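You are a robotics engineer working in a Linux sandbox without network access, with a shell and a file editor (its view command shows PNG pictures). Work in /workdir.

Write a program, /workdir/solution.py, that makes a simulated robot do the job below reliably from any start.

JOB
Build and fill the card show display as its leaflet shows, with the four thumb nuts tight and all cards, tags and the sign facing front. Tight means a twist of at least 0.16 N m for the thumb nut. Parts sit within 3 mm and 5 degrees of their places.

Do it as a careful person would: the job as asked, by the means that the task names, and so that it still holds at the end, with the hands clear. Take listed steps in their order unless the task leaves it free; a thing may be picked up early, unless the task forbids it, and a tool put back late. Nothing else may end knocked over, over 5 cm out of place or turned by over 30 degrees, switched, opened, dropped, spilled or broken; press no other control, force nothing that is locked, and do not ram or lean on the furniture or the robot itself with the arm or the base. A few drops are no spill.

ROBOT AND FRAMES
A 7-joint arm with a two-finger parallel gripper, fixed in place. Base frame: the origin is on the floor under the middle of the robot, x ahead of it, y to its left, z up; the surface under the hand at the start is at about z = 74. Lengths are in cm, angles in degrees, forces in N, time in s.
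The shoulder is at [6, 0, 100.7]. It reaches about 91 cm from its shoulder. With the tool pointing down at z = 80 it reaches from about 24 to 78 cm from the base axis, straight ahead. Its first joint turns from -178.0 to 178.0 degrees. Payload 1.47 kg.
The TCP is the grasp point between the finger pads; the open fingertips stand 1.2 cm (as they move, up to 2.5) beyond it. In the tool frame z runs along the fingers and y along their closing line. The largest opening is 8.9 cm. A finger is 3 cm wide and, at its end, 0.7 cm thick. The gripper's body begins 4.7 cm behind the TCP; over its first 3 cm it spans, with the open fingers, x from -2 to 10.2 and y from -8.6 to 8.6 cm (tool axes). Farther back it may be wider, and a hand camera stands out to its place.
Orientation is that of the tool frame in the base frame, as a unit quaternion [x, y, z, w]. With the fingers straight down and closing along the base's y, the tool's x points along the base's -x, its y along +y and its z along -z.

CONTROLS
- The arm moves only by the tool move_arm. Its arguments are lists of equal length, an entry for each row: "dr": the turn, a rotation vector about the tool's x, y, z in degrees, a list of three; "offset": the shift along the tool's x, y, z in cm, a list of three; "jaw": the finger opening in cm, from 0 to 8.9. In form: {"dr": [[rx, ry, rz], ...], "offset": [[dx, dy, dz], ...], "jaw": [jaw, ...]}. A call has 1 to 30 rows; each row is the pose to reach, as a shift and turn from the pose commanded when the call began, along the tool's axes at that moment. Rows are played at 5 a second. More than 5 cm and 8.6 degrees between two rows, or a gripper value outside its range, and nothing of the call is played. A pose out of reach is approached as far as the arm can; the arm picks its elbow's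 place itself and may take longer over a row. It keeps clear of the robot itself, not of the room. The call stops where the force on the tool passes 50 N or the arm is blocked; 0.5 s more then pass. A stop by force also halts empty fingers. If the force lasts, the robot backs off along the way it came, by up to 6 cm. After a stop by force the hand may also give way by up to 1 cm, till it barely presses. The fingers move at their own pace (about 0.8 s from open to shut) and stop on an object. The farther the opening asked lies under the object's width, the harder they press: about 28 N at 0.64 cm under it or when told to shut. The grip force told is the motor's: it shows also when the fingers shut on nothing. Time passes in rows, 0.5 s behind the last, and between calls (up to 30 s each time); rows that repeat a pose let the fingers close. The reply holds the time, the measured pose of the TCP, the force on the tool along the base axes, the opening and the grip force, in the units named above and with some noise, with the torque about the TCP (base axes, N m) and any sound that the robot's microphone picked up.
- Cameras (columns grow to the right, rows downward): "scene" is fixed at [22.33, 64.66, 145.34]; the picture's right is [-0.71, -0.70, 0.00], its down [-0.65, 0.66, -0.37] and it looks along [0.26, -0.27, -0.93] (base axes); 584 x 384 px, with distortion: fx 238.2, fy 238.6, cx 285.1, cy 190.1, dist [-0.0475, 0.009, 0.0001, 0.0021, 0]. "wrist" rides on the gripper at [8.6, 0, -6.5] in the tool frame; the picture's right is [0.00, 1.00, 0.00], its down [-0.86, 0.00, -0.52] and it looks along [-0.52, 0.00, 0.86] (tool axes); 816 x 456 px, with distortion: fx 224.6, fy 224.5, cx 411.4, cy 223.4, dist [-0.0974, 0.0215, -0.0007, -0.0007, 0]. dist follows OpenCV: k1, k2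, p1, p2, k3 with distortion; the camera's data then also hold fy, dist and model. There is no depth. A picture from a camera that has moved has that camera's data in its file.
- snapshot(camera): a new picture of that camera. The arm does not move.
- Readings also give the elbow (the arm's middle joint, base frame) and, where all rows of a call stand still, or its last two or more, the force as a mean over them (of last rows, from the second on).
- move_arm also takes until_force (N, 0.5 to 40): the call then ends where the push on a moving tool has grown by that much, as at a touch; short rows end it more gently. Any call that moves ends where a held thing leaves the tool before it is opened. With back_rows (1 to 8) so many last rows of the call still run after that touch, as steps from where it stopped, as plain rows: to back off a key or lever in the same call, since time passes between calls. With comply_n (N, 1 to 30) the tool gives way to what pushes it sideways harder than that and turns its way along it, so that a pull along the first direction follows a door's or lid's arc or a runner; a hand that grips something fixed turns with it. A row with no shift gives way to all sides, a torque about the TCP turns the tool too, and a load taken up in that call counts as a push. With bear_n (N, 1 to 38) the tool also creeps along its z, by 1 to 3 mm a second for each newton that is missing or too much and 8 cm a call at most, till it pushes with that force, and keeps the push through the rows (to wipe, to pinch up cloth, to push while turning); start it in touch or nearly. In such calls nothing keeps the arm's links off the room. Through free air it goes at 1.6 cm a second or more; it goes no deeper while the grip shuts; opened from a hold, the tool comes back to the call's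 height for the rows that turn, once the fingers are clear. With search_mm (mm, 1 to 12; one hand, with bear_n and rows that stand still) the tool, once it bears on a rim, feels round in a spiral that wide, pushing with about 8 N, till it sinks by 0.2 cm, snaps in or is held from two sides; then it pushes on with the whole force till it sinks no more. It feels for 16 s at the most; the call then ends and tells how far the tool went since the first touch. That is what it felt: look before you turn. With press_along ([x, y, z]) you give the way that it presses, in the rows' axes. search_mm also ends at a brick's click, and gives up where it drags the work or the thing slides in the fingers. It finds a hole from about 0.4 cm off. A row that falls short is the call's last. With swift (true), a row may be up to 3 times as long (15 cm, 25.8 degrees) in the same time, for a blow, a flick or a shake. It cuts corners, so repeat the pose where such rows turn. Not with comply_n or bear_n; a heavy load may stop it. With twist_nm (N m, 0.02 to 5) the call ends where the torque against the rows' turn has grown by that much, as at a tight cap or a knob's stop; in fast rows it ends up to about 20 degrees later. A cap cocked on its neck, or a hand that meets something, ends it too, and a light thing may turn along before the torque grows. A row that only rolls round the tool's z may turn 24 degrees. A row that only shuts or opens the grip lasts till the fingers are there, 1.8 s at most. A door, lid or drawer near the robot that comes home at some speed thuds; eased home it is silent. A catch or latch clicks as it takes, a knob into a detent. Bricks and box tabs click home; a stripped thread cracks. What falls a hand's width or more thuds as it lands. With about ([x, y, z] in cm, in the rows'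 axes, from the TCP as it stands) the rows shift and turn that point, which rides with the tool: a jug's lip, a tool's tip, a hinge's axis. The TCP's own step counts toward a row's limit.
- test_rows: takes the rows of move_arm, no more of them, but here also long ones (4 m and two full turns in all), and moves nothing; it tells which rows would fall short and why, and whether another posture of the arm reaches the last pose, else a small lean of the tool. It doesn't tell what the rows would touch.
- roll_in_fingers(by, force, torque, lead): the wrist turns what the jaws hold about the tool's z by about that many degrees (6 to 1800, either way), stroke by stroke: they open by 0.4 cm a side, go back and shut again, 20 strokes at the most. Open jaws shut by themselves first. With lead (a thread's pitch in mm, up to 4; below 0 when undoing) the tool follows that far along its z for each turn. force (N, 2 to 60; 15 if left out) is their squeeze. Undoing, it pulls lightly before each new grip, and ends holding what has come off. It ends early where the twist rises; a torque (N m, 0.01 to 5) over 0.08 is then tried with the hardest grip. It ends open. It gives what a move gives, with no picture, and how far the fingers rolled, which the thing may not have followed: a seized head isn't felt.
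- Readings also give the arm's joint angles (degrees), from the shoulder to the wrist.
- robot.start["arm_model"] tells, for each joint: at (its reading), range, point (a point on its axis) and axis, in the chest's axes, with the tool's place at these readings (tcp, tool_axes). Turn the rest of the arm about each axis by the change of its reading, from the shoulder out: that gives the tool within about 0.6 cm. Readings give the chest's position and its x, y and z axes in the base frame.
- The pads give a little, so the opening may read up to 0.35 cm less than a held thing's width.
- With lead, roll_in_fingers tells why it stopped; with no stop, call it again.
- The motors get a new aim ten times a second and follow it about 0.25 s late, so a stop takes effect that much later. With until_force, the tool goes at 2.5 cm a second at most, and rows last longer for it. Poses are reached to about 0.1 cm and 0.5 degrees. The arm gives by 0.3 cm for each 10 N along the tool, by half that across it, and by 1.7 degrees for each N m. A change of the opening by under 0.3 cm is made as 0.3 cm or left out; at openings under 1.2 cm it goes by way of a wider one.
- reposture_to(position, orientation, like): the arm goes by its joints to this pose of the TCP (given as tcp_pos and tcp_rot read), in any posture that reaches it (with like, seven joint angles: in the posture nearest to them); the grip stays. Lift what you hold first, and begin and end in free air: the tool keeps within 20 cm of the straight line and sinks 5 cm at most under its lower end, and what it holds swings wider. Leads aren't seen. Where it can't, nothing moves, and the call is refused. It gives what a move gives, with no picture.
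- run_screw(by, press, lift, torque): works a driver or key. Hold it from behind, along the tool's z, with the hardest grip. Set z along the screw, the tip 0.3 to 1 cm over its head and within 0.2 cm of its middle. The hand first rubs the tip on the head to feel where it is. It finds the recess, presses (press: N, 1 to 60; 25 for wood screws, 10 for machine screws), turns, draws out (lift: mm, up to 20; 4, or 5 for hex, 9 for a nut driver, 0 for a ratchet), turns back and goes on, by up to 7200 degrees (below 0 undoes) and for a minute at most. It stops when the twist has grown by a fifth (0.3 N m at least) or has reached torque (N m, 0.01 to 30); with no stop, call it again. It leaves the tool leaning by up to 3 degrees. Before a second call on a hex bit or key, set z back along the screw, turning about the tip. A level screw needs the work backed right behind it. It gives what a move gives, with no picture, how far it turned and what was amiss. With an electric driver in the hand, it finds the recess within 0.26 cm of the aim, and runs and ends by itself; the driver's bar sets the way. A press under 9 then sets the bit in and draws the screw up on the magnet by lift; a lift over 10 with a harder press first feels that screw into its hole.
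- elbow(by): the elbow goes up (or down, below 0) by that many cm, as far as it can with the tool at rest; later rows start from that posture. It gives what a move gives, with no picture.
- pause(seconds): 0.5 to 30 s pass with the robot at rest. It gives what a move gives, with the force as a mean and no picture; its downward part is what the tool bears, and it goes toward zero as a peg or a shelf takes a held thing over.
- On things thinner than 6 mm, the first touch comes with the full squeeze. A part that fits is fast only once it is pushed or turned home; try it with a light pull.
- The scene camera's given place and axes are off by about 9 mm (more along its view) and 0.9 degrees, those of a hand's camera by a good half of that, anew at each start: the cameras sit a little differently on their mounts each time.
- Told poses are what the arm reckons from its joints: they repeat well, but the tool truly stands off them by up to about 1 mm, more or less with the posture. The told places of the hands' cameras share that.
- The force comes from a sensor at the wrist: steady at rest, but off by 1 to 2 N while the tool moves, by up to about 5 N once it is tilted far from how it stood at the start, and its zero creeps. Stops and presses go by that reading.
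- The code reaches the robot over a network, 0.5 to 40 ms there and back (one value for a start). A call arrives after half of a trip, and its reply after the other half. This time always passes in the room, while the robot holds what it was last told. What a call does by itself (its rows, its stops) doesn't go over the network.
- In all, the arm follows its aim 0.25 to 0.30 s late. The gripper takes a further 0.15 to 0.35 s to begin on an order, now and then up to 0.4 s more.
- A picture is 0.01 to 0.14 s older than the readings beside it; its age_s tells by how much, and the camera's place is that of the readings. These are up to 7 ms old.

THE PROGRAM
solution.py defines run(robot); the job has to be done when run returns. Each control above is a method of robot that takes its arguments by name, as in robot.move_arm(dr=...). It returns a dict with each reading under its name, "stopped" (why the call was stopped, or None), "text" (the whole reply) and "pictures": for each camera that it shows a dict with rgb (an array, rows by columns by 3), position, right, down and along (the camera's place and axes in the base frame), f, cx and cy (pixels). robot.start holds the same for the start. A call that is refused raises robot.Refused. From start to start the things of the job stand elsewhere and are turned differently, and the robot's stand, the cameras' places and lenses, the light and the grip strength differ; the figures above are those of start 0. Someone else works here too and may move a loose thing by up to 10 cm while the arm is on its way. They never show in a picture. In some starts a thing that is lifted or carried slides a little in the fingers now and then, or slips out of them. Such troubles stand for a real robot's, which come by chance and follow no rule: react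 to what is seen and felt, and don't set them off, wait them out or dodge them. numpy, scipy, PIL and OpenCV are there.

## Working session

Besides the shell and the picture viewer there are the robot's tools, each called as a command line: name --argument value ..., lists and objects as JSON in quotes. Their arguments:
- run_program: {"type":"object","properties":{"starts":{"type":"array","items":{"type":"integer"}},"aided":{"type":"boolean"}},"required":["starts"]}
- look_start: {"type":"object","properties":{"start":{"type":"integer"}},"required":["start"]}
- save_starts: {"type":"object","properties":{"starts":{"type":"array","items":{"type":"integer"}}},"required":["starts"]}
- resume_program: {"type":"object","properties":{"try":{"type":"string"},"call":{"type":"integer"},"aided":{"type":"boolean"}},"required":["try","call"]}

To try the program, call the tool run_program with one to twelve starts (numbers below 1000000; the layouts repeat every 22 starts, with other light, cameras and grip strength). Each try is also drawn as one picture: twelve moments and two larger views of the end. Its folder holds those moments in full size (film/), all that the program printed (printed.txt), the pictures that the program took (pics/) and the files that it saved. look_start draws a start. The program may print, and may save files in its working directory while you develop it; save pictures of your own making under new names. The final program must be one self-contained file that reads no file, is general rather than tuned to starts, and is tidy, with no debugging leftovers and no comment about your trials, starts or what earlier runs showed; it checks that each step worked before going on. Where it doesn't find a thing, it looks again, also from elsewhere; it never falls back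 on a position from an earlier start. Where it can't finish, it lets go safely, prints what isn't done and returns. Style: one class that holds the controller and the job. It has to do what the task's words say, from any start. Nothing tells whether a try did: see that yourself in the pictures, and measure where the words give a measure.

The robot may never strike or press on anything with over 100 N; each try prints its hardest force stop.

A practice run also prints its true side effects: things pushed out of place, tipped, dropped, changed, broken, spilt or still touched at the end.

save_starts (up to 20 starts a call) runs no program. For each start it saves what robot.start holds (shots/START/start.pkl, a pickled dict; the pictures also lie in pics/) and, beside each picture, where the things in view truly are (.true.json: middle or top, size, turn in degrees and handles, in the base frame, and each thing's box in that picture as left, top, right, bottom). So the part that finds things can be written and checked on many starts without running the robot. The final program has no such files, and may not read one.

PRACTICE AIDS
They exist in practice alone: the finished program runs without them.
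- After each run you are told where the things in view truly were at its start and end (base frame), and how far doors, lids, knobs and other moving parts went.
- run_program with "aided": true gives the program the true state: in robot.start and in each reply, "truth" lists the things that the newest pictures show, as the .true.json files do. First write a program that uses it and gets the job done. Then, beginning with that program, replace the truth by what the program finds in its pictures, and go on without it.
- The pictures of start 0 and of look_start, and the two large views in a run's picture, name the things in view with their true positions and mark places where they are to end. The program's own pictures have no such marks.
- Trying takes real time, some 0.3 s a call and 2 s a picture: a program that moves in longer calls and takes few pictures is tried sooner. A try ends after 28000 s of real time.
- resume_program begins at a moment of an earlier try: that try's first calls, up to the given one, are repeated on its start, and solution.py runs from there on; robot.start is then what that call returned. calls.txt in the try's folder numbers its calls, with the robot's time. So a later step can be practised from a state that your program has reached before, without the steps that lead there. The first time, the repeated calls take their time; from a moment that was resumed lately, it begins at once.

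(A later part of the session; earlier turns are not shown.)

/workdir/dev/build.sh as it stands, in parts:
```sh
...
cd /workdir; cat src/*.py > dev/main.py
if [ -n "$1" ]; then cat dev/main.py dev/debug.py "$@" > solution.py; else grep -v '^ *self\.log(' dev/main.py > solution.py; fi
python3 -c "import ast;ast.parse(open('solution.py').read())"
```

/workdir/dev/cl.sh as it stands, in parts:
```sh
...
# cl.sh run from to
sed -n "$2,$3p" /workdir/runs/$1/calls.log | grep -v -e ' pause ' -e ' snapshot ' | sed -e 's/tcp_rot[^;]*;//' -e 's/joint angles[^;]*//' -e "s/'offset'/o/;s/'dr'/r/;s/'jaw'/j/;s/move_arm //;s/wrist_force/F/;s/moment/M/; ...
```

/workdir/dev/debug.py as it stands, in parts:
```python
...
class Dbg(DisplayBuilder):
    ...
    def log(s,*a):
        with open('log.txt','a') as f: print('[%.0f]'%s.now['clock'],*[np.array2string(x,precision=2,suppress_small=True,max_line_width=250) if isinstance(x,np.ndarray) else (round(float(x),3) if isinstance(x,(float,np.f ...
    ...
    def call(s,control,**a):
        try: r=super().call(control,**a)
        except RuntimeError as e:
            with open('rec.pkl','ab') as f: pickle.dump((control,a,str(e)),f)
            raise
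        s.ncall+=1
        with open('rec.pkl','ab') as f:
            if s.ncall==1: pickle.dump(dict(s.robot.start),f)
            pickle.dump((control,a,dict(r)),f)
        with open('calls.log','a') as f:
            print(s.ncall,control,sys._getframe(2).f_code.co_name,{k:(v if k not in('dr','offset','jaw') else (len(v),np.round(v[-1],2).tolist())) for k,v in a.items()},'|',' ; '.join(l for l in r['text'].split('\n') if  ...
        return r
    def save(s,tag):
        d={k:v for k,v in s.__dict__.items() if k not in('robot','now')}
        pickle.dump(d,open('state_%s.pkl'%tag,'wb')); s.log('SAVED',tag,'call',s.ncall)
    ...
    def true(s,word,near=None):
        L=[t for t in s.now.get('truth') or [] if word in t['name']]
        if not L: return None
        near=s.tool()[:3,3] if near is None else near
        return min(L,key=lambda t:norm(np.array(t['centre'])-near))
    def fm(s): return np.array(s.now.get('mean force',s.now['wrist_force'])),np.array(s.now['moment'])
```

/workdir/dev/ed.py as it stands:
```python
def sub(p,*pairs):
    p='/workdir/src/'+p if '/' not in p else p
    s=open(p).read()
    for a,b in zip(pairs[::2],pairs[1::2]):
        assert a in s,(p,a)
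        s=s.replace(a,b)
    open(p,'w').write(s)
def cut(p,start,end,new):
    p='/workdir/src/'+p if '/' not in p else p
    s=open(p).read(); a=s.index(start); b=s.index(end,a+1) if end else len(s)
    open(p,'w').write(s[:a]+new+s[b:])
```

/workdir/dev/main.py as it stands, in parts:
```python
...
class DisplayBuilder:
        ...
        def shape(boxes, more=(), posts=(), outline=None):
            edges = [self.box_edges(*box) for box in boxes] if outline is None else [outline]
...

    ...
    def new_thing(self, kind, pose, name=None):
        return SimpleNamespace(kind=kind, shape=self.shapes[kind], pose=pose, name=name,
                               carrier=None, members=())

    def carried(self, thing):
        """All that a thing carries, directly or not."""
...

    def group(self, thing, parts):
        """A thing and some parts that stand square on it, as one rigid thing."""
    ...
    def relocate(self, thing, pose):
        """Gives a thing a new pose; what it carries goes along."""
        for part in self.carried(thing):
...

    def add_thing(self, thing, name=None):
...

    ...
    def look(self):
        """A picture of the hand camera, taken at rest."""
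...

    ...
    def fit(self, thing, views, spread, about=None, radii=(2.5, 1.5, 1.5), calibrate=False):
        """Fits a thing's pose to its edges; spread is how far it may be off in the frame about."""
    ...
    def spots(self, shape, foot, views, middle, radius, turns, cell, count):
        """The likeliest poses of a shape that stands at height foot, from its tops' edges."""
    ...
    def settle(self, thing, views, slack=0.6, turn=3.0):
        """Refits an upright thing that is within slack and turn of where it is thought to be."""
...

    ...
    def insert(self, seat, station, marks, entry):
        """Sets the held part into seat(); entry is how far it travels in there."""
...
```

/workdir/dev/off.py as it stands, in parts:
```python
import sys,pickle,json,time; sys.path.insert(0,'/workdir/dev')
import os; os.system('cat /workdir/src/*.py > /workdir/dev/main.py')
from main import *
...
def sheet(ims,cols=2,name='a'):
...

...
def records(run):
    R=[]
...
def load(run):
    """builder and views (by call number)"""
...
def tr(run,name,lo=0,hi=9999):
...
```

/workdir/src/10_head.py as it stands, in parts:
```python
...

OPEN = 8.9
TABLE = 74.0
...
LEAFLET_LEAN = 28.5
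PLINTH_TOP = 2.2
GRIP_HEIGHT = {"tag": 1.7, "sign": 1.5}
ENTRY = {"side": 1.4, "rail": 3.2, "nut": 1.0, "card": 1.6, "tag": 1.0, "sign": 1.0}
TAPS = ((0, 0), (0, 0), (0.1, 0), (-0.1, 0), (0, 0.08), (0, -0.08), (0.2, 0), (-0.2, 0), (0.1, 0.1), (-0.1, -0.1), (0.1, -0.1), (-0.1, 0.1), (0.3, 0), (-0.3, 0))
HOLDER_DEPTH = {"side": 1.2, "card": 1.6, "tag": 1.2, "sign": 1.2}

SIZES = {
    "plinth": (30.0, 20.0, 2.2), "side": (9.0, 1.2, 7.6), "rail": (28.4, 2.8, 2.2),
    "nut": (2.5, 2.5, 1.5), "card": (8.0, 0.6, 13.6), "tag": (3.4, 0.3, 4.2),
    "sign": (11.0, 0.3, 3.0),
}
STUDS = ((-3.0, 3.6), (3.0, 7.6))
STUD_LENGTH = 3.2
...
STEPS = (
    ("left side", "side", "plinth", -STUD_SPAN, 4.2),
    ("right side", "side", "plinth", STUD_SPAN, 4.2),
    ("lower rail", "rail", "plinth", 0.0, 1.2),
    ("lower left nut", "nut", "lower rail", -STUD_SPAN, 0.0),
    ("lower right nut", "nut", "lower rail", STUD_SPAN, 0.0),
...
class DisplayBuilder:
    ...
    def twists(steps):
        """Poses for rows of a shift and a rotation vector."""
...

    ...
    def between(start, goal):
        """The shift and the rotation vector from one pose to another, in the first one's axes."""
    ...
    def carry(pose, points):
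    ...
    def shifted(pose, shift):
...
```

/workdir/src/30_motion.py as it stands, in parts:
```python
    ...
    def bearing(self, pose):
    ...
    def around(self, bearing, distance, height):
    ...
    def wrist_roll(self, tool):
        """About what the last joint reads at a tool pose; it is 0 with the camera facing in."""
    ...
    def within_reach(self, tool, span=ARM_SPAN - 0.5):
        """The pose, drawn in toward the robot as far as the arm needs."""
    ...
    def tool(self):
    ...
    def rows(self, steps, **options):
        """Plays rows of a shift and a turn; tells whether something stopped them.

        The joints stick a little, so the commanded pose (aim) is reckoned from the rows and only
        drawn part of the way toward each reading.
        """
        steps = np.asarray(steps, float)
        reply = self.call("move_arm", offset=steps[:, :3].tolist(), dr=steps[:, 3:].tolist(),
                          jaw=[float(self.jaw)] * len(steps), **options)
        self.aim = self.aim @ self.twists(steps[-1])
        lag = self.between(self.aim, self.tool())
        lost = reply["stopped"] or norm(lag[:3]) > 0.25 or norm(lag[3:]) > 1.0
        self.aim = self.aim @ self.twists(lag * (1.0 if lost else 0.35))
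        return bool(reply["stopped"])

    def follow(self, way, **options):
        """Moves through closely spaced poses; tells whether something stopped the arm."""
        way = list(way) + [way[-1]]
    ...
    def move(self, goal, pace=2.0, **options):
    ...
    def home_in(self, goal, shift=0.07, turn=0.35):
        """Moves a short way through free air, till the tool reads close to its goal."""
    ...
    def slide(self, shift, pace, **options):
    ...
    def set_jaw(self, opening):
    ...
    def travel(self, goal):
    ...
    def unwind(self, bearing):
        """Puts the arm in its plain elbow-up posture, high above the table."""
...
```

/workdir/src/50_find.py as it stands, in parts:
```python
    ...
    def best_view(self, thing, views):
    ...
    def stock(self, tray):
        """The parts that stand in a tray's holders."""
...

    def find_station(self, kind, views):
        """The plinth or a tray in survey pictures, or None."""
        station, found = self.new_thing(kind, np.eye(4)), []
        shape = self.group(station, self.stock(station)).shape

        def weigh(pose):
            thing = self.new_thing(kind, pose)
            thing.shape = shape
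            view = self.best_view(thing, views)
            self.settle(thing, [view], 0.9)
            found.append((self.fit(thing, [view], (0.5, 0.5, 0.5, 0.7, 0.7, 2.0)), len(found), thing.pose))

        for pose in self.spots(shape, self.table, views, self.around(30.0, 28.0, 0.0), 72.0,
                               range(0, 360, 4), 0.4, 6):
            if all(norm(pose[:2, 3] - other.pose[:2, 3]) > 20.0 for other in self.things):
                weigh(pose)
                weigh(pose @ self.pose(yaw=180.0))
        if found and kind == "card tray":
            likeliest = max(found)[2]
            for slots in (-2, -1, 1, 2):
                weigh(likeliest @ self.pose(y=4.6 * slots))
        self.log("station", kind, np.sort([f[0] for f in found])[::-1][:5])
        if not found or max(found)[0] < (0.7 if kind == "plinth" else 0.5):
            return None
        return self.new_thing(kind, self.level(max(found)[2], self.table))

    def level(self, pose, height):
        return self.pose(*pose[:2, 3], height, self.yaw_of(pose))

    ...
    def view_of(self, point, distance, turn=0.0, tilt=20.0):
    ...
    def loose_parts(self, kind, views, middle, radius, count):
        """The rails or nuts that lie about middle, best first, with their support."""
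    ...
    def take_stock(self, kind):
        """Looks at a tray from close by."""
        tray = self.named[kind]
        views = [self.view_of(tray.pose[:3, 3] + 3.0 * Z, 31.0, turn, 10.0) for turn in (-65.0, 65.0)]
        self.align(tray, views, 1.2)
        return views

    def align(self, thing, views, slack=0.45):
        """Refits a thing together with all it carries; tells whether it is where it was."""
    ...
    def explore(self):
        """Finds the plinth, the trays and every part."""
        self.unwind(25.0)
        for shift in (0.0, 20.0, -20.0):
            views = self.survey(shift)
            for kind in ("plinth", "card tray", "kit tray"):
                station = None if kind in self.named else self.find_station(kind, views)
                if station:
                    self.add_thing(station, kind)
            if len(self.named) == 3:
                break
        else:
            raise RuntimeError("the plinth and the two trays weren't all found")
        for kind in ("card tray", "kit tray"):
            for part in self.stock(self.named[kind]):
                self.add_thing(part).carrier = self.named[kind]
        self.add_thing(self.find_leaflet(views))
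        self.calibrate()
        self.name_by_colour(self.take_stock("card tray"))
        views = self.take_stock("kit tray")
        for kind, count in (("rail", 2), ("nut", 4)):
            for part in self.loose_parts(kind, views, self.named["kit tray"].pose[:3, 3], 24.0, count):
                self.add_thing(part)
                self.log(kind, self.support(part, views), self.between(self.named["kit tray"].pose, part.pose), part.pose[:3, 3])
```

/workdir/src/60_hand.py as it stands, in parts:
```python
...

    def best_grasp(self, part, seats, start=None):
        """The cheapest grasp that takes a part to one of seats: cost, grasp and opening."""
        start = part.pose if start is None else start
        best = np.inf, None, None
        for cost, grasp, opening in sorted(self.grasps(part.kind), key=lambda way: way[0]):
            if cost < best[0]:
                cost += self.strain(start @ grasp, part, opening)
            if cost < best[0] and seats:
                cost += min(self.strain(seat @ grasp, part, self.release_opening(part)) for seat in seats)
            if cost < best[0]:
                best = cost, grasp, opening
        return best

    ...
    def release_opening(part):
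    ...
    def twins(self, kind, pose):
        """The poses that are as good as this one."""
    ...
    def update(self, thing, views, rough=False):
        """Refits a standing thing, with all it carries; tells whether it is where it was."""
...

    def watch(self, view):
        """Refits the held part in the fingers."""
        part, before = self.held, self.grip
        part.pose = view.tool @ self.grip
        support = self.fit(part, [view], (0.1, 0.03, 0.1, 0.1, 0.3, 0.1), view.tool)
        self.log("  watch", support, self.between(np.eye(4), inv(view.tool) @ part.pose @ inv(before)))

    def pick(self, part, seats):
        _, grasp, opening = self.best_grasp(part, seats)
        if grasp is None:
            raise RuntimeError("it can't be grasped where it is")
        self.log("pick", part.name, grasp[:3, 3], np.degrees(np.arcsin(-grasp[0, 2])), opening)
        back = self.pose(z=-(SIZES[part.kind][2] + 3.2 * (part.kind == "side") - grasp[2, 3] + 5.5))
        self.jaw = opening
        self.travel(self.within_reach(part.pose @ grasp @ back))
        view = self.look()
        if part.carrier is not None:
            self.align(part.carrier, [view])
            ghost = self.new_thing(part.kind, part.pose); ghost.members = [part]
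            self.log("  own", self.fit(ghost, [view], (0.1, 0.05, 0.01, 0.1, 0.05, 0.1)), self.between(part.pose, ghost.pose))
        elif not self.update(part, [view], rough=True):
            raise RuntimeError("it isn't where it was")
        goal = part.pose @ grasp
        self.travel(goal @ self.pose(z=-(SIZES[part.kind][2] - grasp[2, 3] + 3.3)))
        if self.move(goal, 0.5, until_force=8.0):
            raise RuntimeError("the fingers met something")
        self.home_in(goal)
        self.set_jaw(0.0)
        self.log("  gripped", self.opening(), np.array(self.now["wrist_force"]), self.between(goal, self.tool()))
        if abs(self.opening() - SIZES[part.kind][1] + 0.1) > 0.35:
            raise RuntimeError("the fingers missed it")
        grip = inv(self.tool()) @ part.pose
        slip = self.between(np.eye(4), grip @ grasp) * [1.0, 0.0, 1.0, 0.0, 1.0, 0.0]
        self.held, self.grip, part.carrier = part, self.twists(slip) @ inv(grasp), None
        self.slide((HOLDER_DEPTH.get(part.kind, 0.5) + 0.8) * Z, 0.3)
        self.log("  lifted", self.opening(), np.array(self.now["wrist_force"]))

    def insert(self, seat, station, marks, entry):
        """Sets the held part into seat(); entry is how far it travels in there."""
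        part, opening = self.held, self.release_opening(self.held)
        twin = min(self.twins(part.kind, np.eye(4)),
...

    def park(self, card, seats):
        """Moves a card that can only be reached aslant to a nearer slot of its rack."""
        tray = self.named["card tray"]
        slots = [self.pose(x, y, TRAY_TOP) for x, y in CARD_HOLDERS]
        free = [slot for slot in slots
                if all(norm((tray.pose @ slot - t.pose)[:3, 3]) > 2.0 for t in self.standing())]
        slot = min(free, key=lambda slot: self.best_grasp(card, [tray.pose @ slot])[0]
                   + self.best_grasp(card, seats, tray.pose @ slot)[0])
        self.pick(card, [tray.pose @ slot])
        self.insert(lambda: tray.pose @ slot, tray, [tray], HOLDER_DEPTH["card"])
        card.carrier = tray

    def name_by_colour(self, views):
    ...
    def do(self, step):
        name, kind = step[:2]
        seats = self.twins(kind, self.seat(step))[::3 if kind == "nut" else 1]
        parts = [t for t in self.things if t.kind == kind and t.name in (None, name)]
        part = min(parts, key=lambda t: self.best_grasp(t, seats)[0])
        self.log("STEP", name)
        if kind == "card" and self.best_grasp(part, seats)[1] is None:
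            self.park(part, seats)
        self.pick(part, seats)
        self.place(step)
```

```bash
cd /workdir && grep -h -e gripped -e STEP -e lifted runs/011_start{0,2}/log.txt | sed 's/  */ /g' | cut -c1-110 | head -48; grep -h -o "stopped[^;|]*" runs/01[0-4]*/calls.log | sed 's/[0-9.]\+/N/g' | sort | uniq -c | sort -rn | cut -c1-250| head; grep -h roll_in runs/010_start0/calls.log | sed 's/tcp_rot[^;]*;//' | cut -c1-900; grep -h -o -i "sound[^;]*\|heard[^;]*" runs/01*/calls.log | sort | uniq -c
```

```text
[80] STEP left side
[92] gripped 1.19 [0.3 0. 0.1] [ 0.01 0.05 -0.04 0.03 -0.13 0.12]
[94] lifted 1.19 [ 0.8 0.5 -0.7]
[131] STEP right side
[143] gripped 1.19 [-0.1 -0.1 0.5] [ 0.05 0.03 0.01 0.21 -0.38 0.12]
[145] lifted 1.19 [ 0.4 0.7 -0.6]
[196] STEP lower rail
[207] gripped 2.81 [0.2 0.3 0.6] [ 0.05 0. -0.06 -0. -0.21 -0.04]
[208] lifted 2.81 [ 0.7 0.6 -1.2]
[230] STEP upper rail
[242] gripped 2.81 [-0.1 0.2 -0.1] [-0.01 -0.01 -0.07 0.06 0.15 0.25]
[243] lifted 2.81 [ 0.3 0.2 -0.8]
[267] STEP teal tag
[280] gripped 0.29 [ 0.4 0.4 -0.5] [ 0. -0. -0.06 -0.02 -0. -0.19]
[282] lifted 0.29 [-0.1 0.8 0. ]
[304] STEP pink tag
[317] gripped 0.29 [-0.2 0.6 -0.4] [-0.01 -0.05 -0.05 0.07 -0.04 -0.09]
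[319] lifted 0.29 [-0.2 0.9 -0.3]
[354] STEP white tag
[367] gripped 0.32 [ 1.2 2.4 -0.1] [-0.01 -0.05 -0.05 0.29 -0.12 0.43]
[369] lifted 0.29 [-0.3 0.7 -0.7]
[387] STEP sign
[396] gripped 0.29 [0.2 0.6 0. ] [-0.01 -0.01 0.04 -0.04 -0.03 0.07]
[399] lifted 0.29 [ 0.2 1. -0.2]
[415] STEP blue card
[430] gripped 0.64 [-0.4 0.8 -0.2] [ 0.01 0.05 0.01 0.04 -0.3 0.03]
[432] lifted 0.64 [-0.1 0.6 -0.9]
[457] STEP red card
[468] gripped 0.64 [0.2 1.1 0.6] [ 0.05 0.01 -0.03 0.02 0.17 -0.05]
[471] lifted 0.64 [ 0.2 0.3 -1.5]
[509] STEP green card
[521] gripped 0.64 [-0.2 0.6 -0.8] [ 0.04 0.02 0.01 -0.06 -0.1 -0.21]
[524] lifted 0.64 [ 0.1 0.6 -0.7]
[552] STEP yellow card
[564] gripped 0.64 [-0.2 0.3 0.9] [ 0.01 -0.03 -0.01 0.17 0.23 -0.23]
[567] lifted 0.64 [-0.2 0. -0.5]
[79] STEP left side
[90] gripped 1.2 [-0.1 -0.3 0.1] [ 0.02 0.05 0.02 0.11 -0.18 0.22]
[92] lifted 1.2 [ 0. -0.1 -1. ]
[165] STEP right side
[176] gripped 1.2 [-0.4 0.1 -0.1] [ 0.02 0.05 0. 0.28 -0.07 -0.15]
[178] lifted 1.2 [ 0.2 -0.3 -1. ]
[197] STEP lower rail
[208] gripped 2.79 [-0.8 0.4 1.5] [ 0.03 -0.06 -0.08 -0.08 -0.02 -0.07]
[210] lifted 2.79 [-0.1 -0.2 -1.3]
[232] STEP upper rail
[246] gripped 2.79 [-0.4 0.1 -0.1] [ 0.02 0.04 -0.05 0.22 -0.08 -0.07]
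[248] lifted 2.79 [-0.1 -0.1 -1.3]
    189 stopped in row N: the force on the tool changed by as much as was asked
     12 stopped in row N: it sank and bears again, or is held from two sides
      1 stopped: the twist at the wrist rose to the torque asked for
125 roll_in_fingers do {'by': 1800.0, 'force': 15.0, 'torque': 0.22, 'lead': 1.0} | clock: 292.0 ; tcp_pos: [37.25, 52.43, 83.77] ;  wrist_force: [0.1, 0.6, -0.1] ; mean force: [0.1, 0.4, -0.09] ; moment: [-0.08, 0.01, 0.0] ; gripper_width: 3.51 ; finger_force: 0.0 ; joint angles: [68.7, 35.5, -12.1, 89.8, 8.8, 55.9, 174.4] ; fingers rolled: 1080.0 ; strokes: 7
126 roll_in_fingers do {'by': 1800.0, 'force': 15.0, 'torque': 0.22, 'lead': 1.0} | clock: 352.7 ; tcp_pos: [37.43, 52.33, 83.72] ;  wrist_force: [-0.2, 0.4, -0.4] ; mean force: [-0.37, 0.48, -0.62] ; moment: [-0.05, -0.03, 0.0] ; gripper_width: 3.51 ; finger_force: 0.1 ; joint angles: [69.0, 35.6, -12.8, 89.9, 9.4, 55.9, 174.1] ; fingers rolled: 900.0 ; strokes: 6
127 roll_in_fingers do {'by': 1800.0, 'force': 15.0, 'torque': 0.22, 'lead': 1.0} | clock: 385.5 ; tcp_pos: [37.29, 52.36, 83.68] ;  wrist_force: [0.4, 1.1, -0.5] ; mean force: [0.39, 0.9, -0.42] ; moment: [-0.17, 0.05, -0.01] ; gripper_width: 3.57 ; finger_force: 0.1 ; joint angles: [45.1, 36.5, 17.6, 89.4, -12.0, 56.7, 20.6] ; fingers rolled: 183.0 ; strokes: 4 ; stopped: the twist at the wrist rose to the torque asked for
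```

```bash
cd /workdir && grep -n -e SAVED -e STEP runs/011_start8/log.txt | head -20; python3 - <<'E'
import sys; sys.path.insert(0,'dev')
from off import *
R=records('011_start8'); 
r=[x for x in R[1:] if x[0]=='move_arm'][-1][2]; print(r.keys()); print(r['truth'][:2])
import collections
print([ (i,x[2]['gripper_width']) for i,x in enumerate(R[1:],1) if x[0]=='snapshot'])
E
du -sh runs; df -h . | tail -1
```

```text
28:[78] STEP left side
47:[127] STEP right side
74:[185] STEP lower rail
87:[222] STEP upper rail
100:[257] STEP teal tag
113:[292] STEP pink tag
132:[340] STEP white tag
145:[371] STEP sign
dict_keys(['stopped', 'text', 'clock', 'tcp_pos', 'tcp_rot', 'wrist_force', 'moment', 'gripper_width', 'finger_force', 'joint angles', 'elbow', "joints allow a turn about the tool's z of", 'chest position', 'chest axes', 'stopped in row 7', 'truth', 'pictures'])
[{'name': 'display plinth', 'centre': [44.5, 5.6, 75.1], 'size': [30.0, 20.0, 2.2], 'yaw': -90.0, 'tilt': 0, 'foot_top_z': [74.0, 76.2]}, {'name': 'slotted rail', 'centre': [45.7, 5.6, 79.5], 'size': [28.4, 2.8, 2.2], 'yaw': 90.0, 'tilt': 0, 'foot_top_z': [78.4, 80.6]}]
862M	runs
/dev/vda        252G  2.3G   79G   3% /Traceback (most recent call last):
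  File "<stdin>", line 6, in <module>
KeyError: 'gripper_width'
```

```bash
cd /workdir && python3 - <<'E'
import sys; sys.path.insert(0,'dev')
from off import *
R=records('011_start8'); 
print([list(x[2]['pictures']) for x in R[1:] if x[0]=='move_arm'][-3:])
S=[(i,x[2]) for i,x in enumerate(R[1:],1) if x[0]=='snapshot']; print(S[-1][1].keys(),[i for i,_ in S][-8:])
tr('011_start8','sign',300,999)
b,V=load('011_start8'); k=sorted(V)
b2,V2=load('011_start0'); print([(i,V2[i].opening) for i in sorted(V2)][-24:])
ims=[cv2.resize(np.clip(v.image[60:420,260:560,::-1],0,255).astype(np.uint8),(400,480),interpolation=cv2.INTER_CUBIC) for v in [V[k[-2]],V[k[-1]]]+[V2[i] for i in sorted(V2) if V2[i].opening<1.3][-30::5]]
sheet(ims,4)
E
```

```text
[[], [], []]
dict_keys(['stopped', 'text', 'taken', 'truth', 'pictures']) [209, 213, 220, 223, 230, 233, 240, 243]
[(240, 0.29), (249, 1.8), (252, 1.8), (259, 0.29), (262, 0.29), (268, 1.8), (272, 2.2), (279, 0.64), (282, 0.64), (287, 0.64), (293, 1.8), (296, 2.2), (303, 0.64), (306, 0.64), (310, 0.64), (333, 1.8), (336, 2.2), (346, 0.64), (349, 0.64), (352, 0.64), (361, 1.8), (364, 2.2), (372, 0.64), (375, 0.64)]
```

View /workdir/view/a.png

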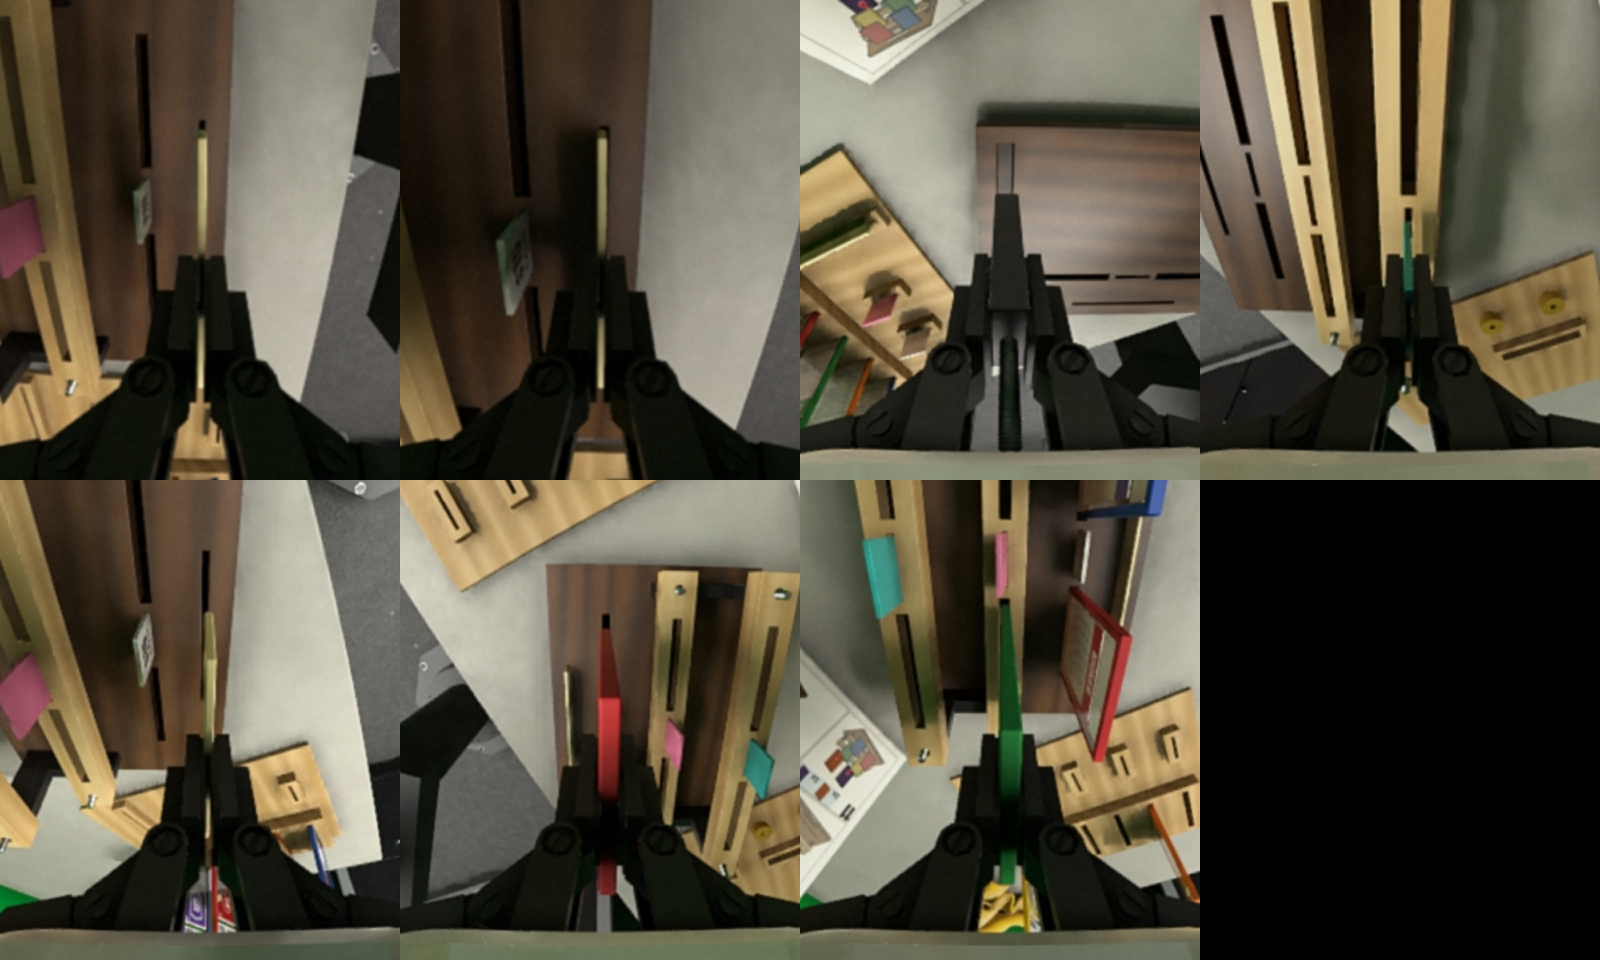

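```bash
cd /workdir && python3 - <<'E'
import sys; sys.path.insert(0,'dev')
from ed import *
cut('10_head.py','TAPS = ','HOLDER_DEPTH','''TAPS = sorted(itertools.product((0.0, 0.12, -0.12, 0.24, -0.24), (0.0, 0.1, -0.1, 0.2, -0.2)),
              key=lambda tap: np.hypot(tap[0] / 0.121, tap[1] / 0.1))
''')
sub('10_head.py','PLINTH_TOP = 2.2\n','PLINTH_TOP = 2.2\nNUT_TWIST = 0.22\n',
 '''"kind=kind, shape''' if False else 'carrier=None, members=())' if False else 'OPEN = 8.9','OPEN = 8.9')
sub('30_motion.py','''        self.aim = self.aim @ self.twists(lag * (1.0 if lost else 0.35))
''','''        self.aim = self.aim @ self.twists(lag * (1.0 if lost else 0.35))
        if self.held is not None and self.opening() < SIZES[self.held.kind][1] - 0.18:
            self.held.pose, self.held = self.tool() @ self.grip, None
            raise RuntimeError("it slipped out of the fingers")
''')
cut('50_find.py','    def find_station','    def level','''    def locate(self, whole, views, middle, radius):
        """The pose of the plinth or a tray with all it carries, or None."""
        found = []

        def weigh(pose):
            whole.pose = pose
            view = self.best_view(whole, views)
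            self.settle(whole, [view], 0.9)
            found.append((self.fit(whole, [view], (0.5, 0.5, 0.5, 0.7, 0.7, 2.0)), len(found), whole.pose))

        others = [self.named[kind] for kind in STATIONS if kind in self.named and kind != whole.kind]
        for pose in self.spots(whole.shape, self.table, views, middle, radius, range(0, 360, 4), 0.4, 6):
            if all(norm(pose[:2, 3] - other.pose[:2, 3]) > 18.0 for other in others):
                weigh(pose)
                weigh(pose @ self.pose(yaw=180.0))
        if found and whole.kind == "card tray":
            likeliest = max(found)[2]
            for slots in (-2, -1, 1, 2):
                weigh(likeliest @ self.pose(y=4.6 * slots))
        self.log("station", whole.kind, np.sort([f[0] for f in found])[::-1][:5])
        if not found or max(found)[0] < (0.7 if len(whole.members) == 1 else 0.5):
            return None
        return self.level(max(found)[2], self.table)

    def search(self, thing):
        """Finds a thing anew that isn't where it was, first close by and then farther out."""
        self.log("SEARCH", thing.name or thing.kind)
        point = thing.pose[:3, 3]
        for radius, distance, turns in ((14.0, 32.0, (-60.0, 60.0)), (30.0, 38.0, (0.0, 120.0, -120.0))):
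            views = [self.view_of(point, distance, turn, 10.0) for turn in turns]
            if thing.kind in STATIONS:
                pose = self.locate(self.group(thing, self.carried(thing)), views, point, radius)
            else:
                thing.pose = self.shifted(thing.pose, -100.0 * Z)
                parts = self.loose_parts(thing.kind, views, point, radius, 1)
                thing.pose = self.shifted(thing.pose, 100.0 * Z)
                pose = parts[0].pose if parts else None
            if pose is not None:
                self.relocate(thing, pose)
                return
        raise RuntimeError(f"the {thing.name or thing.kind} can't be found")

''')
sub('10_head.py','STUDS = (','STATIONS = ("plinth", "card tray", "kit tray")\nSTUDS = (')
sub('50_find.py','''            for kind in ("plinth", "card tray", "kit tray"):
                station = None if kind in self.named else self.find_station(kind, views)
                if station:
                    self.add_thing(station, kind)
''','''            for kind in [kind for kind in STATIONS if kind not in self.named]:
                station = self.new_thing(kind, np.eye(4))
                station.pose = self.locate(self.group(station, self.stock(station)), views,
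                                           self.around(30.0, 28.0, 0.0), 72.0)
                if station.pose is not None:
                    self.add_thing(station, kind)
''',
'''        self.align(tray, views, 1.2)
        return views
''','''        if not self.align(tray, views, 1.2):
            self.search(tray)
            return self.take_stock(kind)
        return views
''')
cut('60_hand.py','    def watch','    def park','''    def watch(self, view):
        """Refits the held part in the fingers."""
        part, before = self.held, self.grip
        part.pose = view.tool @ self.grip
        support = self.fit(part, [view], (0.1, 0.03, 0.1, 0.1, 0.3, 0.1), view.tool)
        self.log("  watch", support, self.between(np.eye(4), inv(view.tool) @ part.pose @ inv(before)), self.chk())

    def approach(self, part, seats):
        """Brings the open hand over a part and makes sure of its place; gives the grasp."""
        for _ in range(3):
            _, grasp, opening = self.best_grasp(part, seats)
            if grasp is None:
                raise RuntimeError("it can't be grasped where it is")
            self.log("pick", part.name, grasp[:3, 3], np.degrees(np.arcsin(-grasp[0, 2])), opening)
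            self.jaw = opening
            back = part.shape.boxes[:, 1, 2].max() - grasp[2, 3] + 5.5
            self.travel(self.within_reach(part.pose @ grasp @ self.pose(z=-back)))
            view = self.look()
            if part.carrier is None:
                if self.update(part, [view], rough=True):
                    return grasp
                self.search(part)
            elif self.align(part.carrier, [view]):
                self.log("  own", self.support(part, [view]))
                return grasp
            else:
                self.search(part.carrier)
        raise RuntimeError("it isn't where it is seen")

    def pick(self, part, seats):
        grasp = self.approach(part, seats)
        goal = part.pose @ grasp
        self.travel(goal @ self.pose(z=-(SIZES[part.kind][2] - grasp[2, 3] + 3.3)))
        if self.move(goal, 0.4, until_force=6.0):
            raise RuntimeError("the fingers met something")
        self.home_in(goal)
        self.set_jaw(0.0)
        self.log("  gripped", self.opening(), *self.fm(), self.between(goal, self.tool()))
        if abs(self.opening() - SIZES[part.kind][1]) > 0.15:
            raise RuntimeError("the fingers missed it")
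        slip = self.between(np.eye(4), inv(self.tool()) @ part.pose @ grasp) * [1.0, 0.0, 1.0, 0.0, 1.0, 0.0]
        self.held, self.grip, part.carrier = part, self.twists(slip) @ inv(grasp), None
        self.slide((HOLDER_DEPTH.get(part.kind, 0.5) + 0.8) * Z, 0.2, comply_n=2.0)
        self.log("  lifted", self.opening(), *self.fm(), self.chk())

    def above(self, seat, height, x=0.0, y=0.0):
        """The tool's pose that holds the part over a seat."""
        return seat @ self.pose(x, y, height) @ inv(self.grip)

    def height_over(self, seat):
        return self.between(seat, self.tool() @ self.grip)[2]

    def hover(self, seat, station, mark, entry):
        """Brings the held part over seat(), as seen from there; gives that seat."""
        part = self.held
        twin = min(self.twins(part.kind, np.eye(4)),
                   key=lambda twin: self.seat_strain(seat() @ twin @ inv(self.grip), part))
        for _ in range(3):
            self.travel(self.within_reach(self.above(seat() @ twin, entry + 8.0)))
            view = self.look()
            self.watch(view)
            if self.align(station, [view]):
                break
            self.search(station)
        else:
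            raise RuntimeError(f"the {station.name} isn't where it is seen")
        self.travel(self.above(seat() @ twin, entry + 1.8))
        view = self.look()
        self.watch(view)
        if mark.kind == "rail":
            self.update(mark, [view])
        else:
            self.align(station, [view], 0.15)
        return seat() @ twin

    def feel_rim(self, seat, entry):
        """Touches down beside the slot, which tells whether the part has slid in the fingers."""
        self.home_in(self.above(seat, entry + 1.8, y=0.7), 0.15, 0.6)
        if not self.slide(-2.3 * Z, 0.08, until_force=3.0):
            raise RuntimeError("the slot's rim isn't felt")
        slid = self.height_over(seat) - entry
        self.log("  rim", slid, *self.fm())
        self.grip = inv(self.tool()) @ self.shifted(self.tool() @ self.grip, -slid * Z)
        self.slide(0.4 * Z, 0.2)

    def insert(self, seat, entry):
        """Taps the held part round its seat till it goes in, and pushes it home."""
        for x, y in TAPS:
            self.home_in(self.above(seat, entry + 0.35, x, y))
            over = self.between(seat, self.tool() @ self.grip)
            self.slide(-0.9 * Z, 0.05, until_force=4.5)
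            self.log("  tap", (x, y), over[:2], self.height_over(seat) - entry, self.fm()[1])
            if self.height_over(seat) < entry - 0.25:
                self.slide(-(self.height_over(seat) + 0.5) * Z, 0.1, until_force=7.0, comply_n=2.0)
                self.log("  home", self.between(seat, self.tool() @ self.grip), *self.fm())
                if self.height_over(seat) < 0.2:
                    return
            self.slide((entry + 0.35 - self.height_over(seat)) * Z, 0.2, comply_n=2.0)
        raise RuntimeError("it doesn't go into its seat")

    def screw_down(self, seat):
        """Feels the held nut onto its stud and turns it tight."""
        self.home_in(self.above(seat, 1.8))
        self.slide(-2.0 * Z, 0.1, until_force=4.0)
        self.log("  stud", self.between(seat, self.tool() @ self.grip))
        self.rows(np.zeros((3, 6)), bear_n=8.0, search_mm=4.0)
        self.log("  search", self.between(seat, self.tool() @ self.grip), self.now["text"].split("\\n")[-1])
        if self.height_over(seat) > 0.75:
            raise RuntimeError("it doesn't go onto its stud")
        self.held = None
        for _ in range(5):
            reply = self.call("roll_in_fingers", by=1800.0, force=15.0, torque=NUT_TWIST, lead=1.0)
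            self.log("  roll", reply["text"].split("]]")[-1].split("\\n"), self.between(seat, self.tool() @ self.grip), np.array(self.now["joint angles"]))
            if reply["stopped"]:
                break
        self.set_jaw(0.0)
        stopped = self.move(self.aim @ self.pose(yaw=12.0), 1.0, twist_nm=0.18)
        self.log("  tight", stopped, self.now["stopped"], *self.fm())

    def release(self, part):
        """Opens a little first, so that the fingers steady the part, and draws the hand back."""
        self.held = None
        self.set_jaw(SIZES[part.kind][1] + 0.3)
        self.call("pause", seconds=0.5)
        self.set_jaw(self.release_opening(part))
        self.move(self.within_reach(self.aim @ self.pose(z=-7.0 if part.kind == "side" else -4.0)), 1.0)

    def place(self, step):
        name, kind, carrier = step[:3]
        part, mark = self.held, self.named[carrier]
        seat = self.hover(lambda: self.seat(step), self.named["plinth"],
                          self.named["plinth"] if kind == "nut" else mark, ENTRY[kind])
        if kind == "nut":
            self.screw_down(seat)
        else:
            if kind != "rail":
                self.feel_rim(seat, ENTRY[kind])
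            self.insert(seat, ENTRY[kind])
        self.release(part)
        self.named[name], part.name, part.carrier, part.pose = part, name, mark, self.seat(step)
        self.update(part, [self.look()])
        self.log("  placed", self.chk(part))

''')
sub('60_hand.py','''        self.insert(lambda: tray.pose @ slot, tray, [tray], HOLDER_DEPTH["card"])
        card.carrier = tray
''','''        seat = self.hover(lambda: tray.pose @ slot, tray, tray, HOLDER_DEPTH["card"])
        self.feel_rim(seat, HOLDER_DEPTH["card"])
        self.insert(seat, HOLDER_DEPTH["card"])
        self.release(card)
        card.pose, card.carrier = seat, tray
''',
'min(self.strain(seat @ grasp, part, self.release_opening(part)) for seat in seats)','min(self.seat_strain(seat @ grasp, part) for seat in seats)',
'''    def best_grasp''','''    def seat_strain(self, tool, part):
        """The strain of leaving a part; a nut's strokes should swing the camera past the robot."""
        strain = self.strain(tool, part, self.release_opening(part))
        return strain + (abs(self.wrist_roll(tool) + 90.0) / 10.0 if part.kind == "nut" else 0.0)

    def best_grasp''',
'''        self.log("STEP", name)
''','''        self.log("STEP", name, np.array(self.now["joint angles"]))
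        if abs(self.now["joint angles"][2]) > 60.0:
            self.unwind(self.bearing(self.tool()))
''',
'''        seats = self.twins(kind, self.seat(step))[::3 if kind == "nut" else 1]
''','''        seats = [] if kind == "nut" else self.twins(kind, self.seat(step))
''')
sub('dev/debug.py'.replace('dev/','/workdir/dev/'),"pickle.dump((control,a,dict(r)),f)","pickle.dump((control,a,dict(r,held=s.held and (s.held.kind,s.held.name,s.grip),jaw=s.jaw,mount_error=s.mount_error)),f)",
"    def fm(s)",'''    WORD={'side':'stepped','rail':'rail','nut':'nut','card':'card slab','tag':'tag','sign':'sign'}
    def chk(s,part=None):
        pose=s.tool()@s.grip if part is None else part.pose; part=part or s.held
        c=s.carry(pose,np.array([0,0,part.shape.boxes[:,1,2].max()/2])); t=s.true(s.WORD[part.kind],c)
        if not t: return 'T:-'
        d=(np.array(t['centre'])-[0,0,TABLE-s.table]-c)@pose[:3,:3]
        return 'T:%.1f %.1f %.1f tilt %d%s'%(*d,t['tilt'],' !!' if norm(d)>.4 or t['tilt']>2 else '')
    def fm(s)''')
E
cat > dev/r1.py <<'E'
def run(robot):
    b=Dbg(robot); bad=[]
    try:
        b.explore(); b.save('explored')
        for st in STEPS:
            try: b.do(st)
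            except RuntimeError as e:
                b.log('FAIL',st[0],e,traceback.format_exc()); bad.append((st[0],str(e))); b.save('fail%d'%len(bad))
                try:
                    b.call('pause',seconds=1.0); b.call('snapshot',camera='scene'); b.look()
                    b.log('TRUTH',[(t['name'],t['centre'],t['yaw'],t['tilt']) for t in b.now['truth'] if t['tilt']>8])
                except Exception: pass
                if st[1] in('side','rail') or b.held is not None: break
                b.set_jaw(4.0); b.slide(6*Z,1.0)
                if st[1]=='nut':
                    n=min([t for t in b.things if t.kind=='nut' and t.name is None],key=lambda t:norm(t.pose[:3,3]-b.tool()[:3,3])); n.name='x'
        b.unwind(25.0)
    except Exception: b.log(traceback.format_exc()); print(traceback.format_exc()[-200:])
    print(bad)
E
dev/build.sh dev/r1.py
```

```text
(no output)
```

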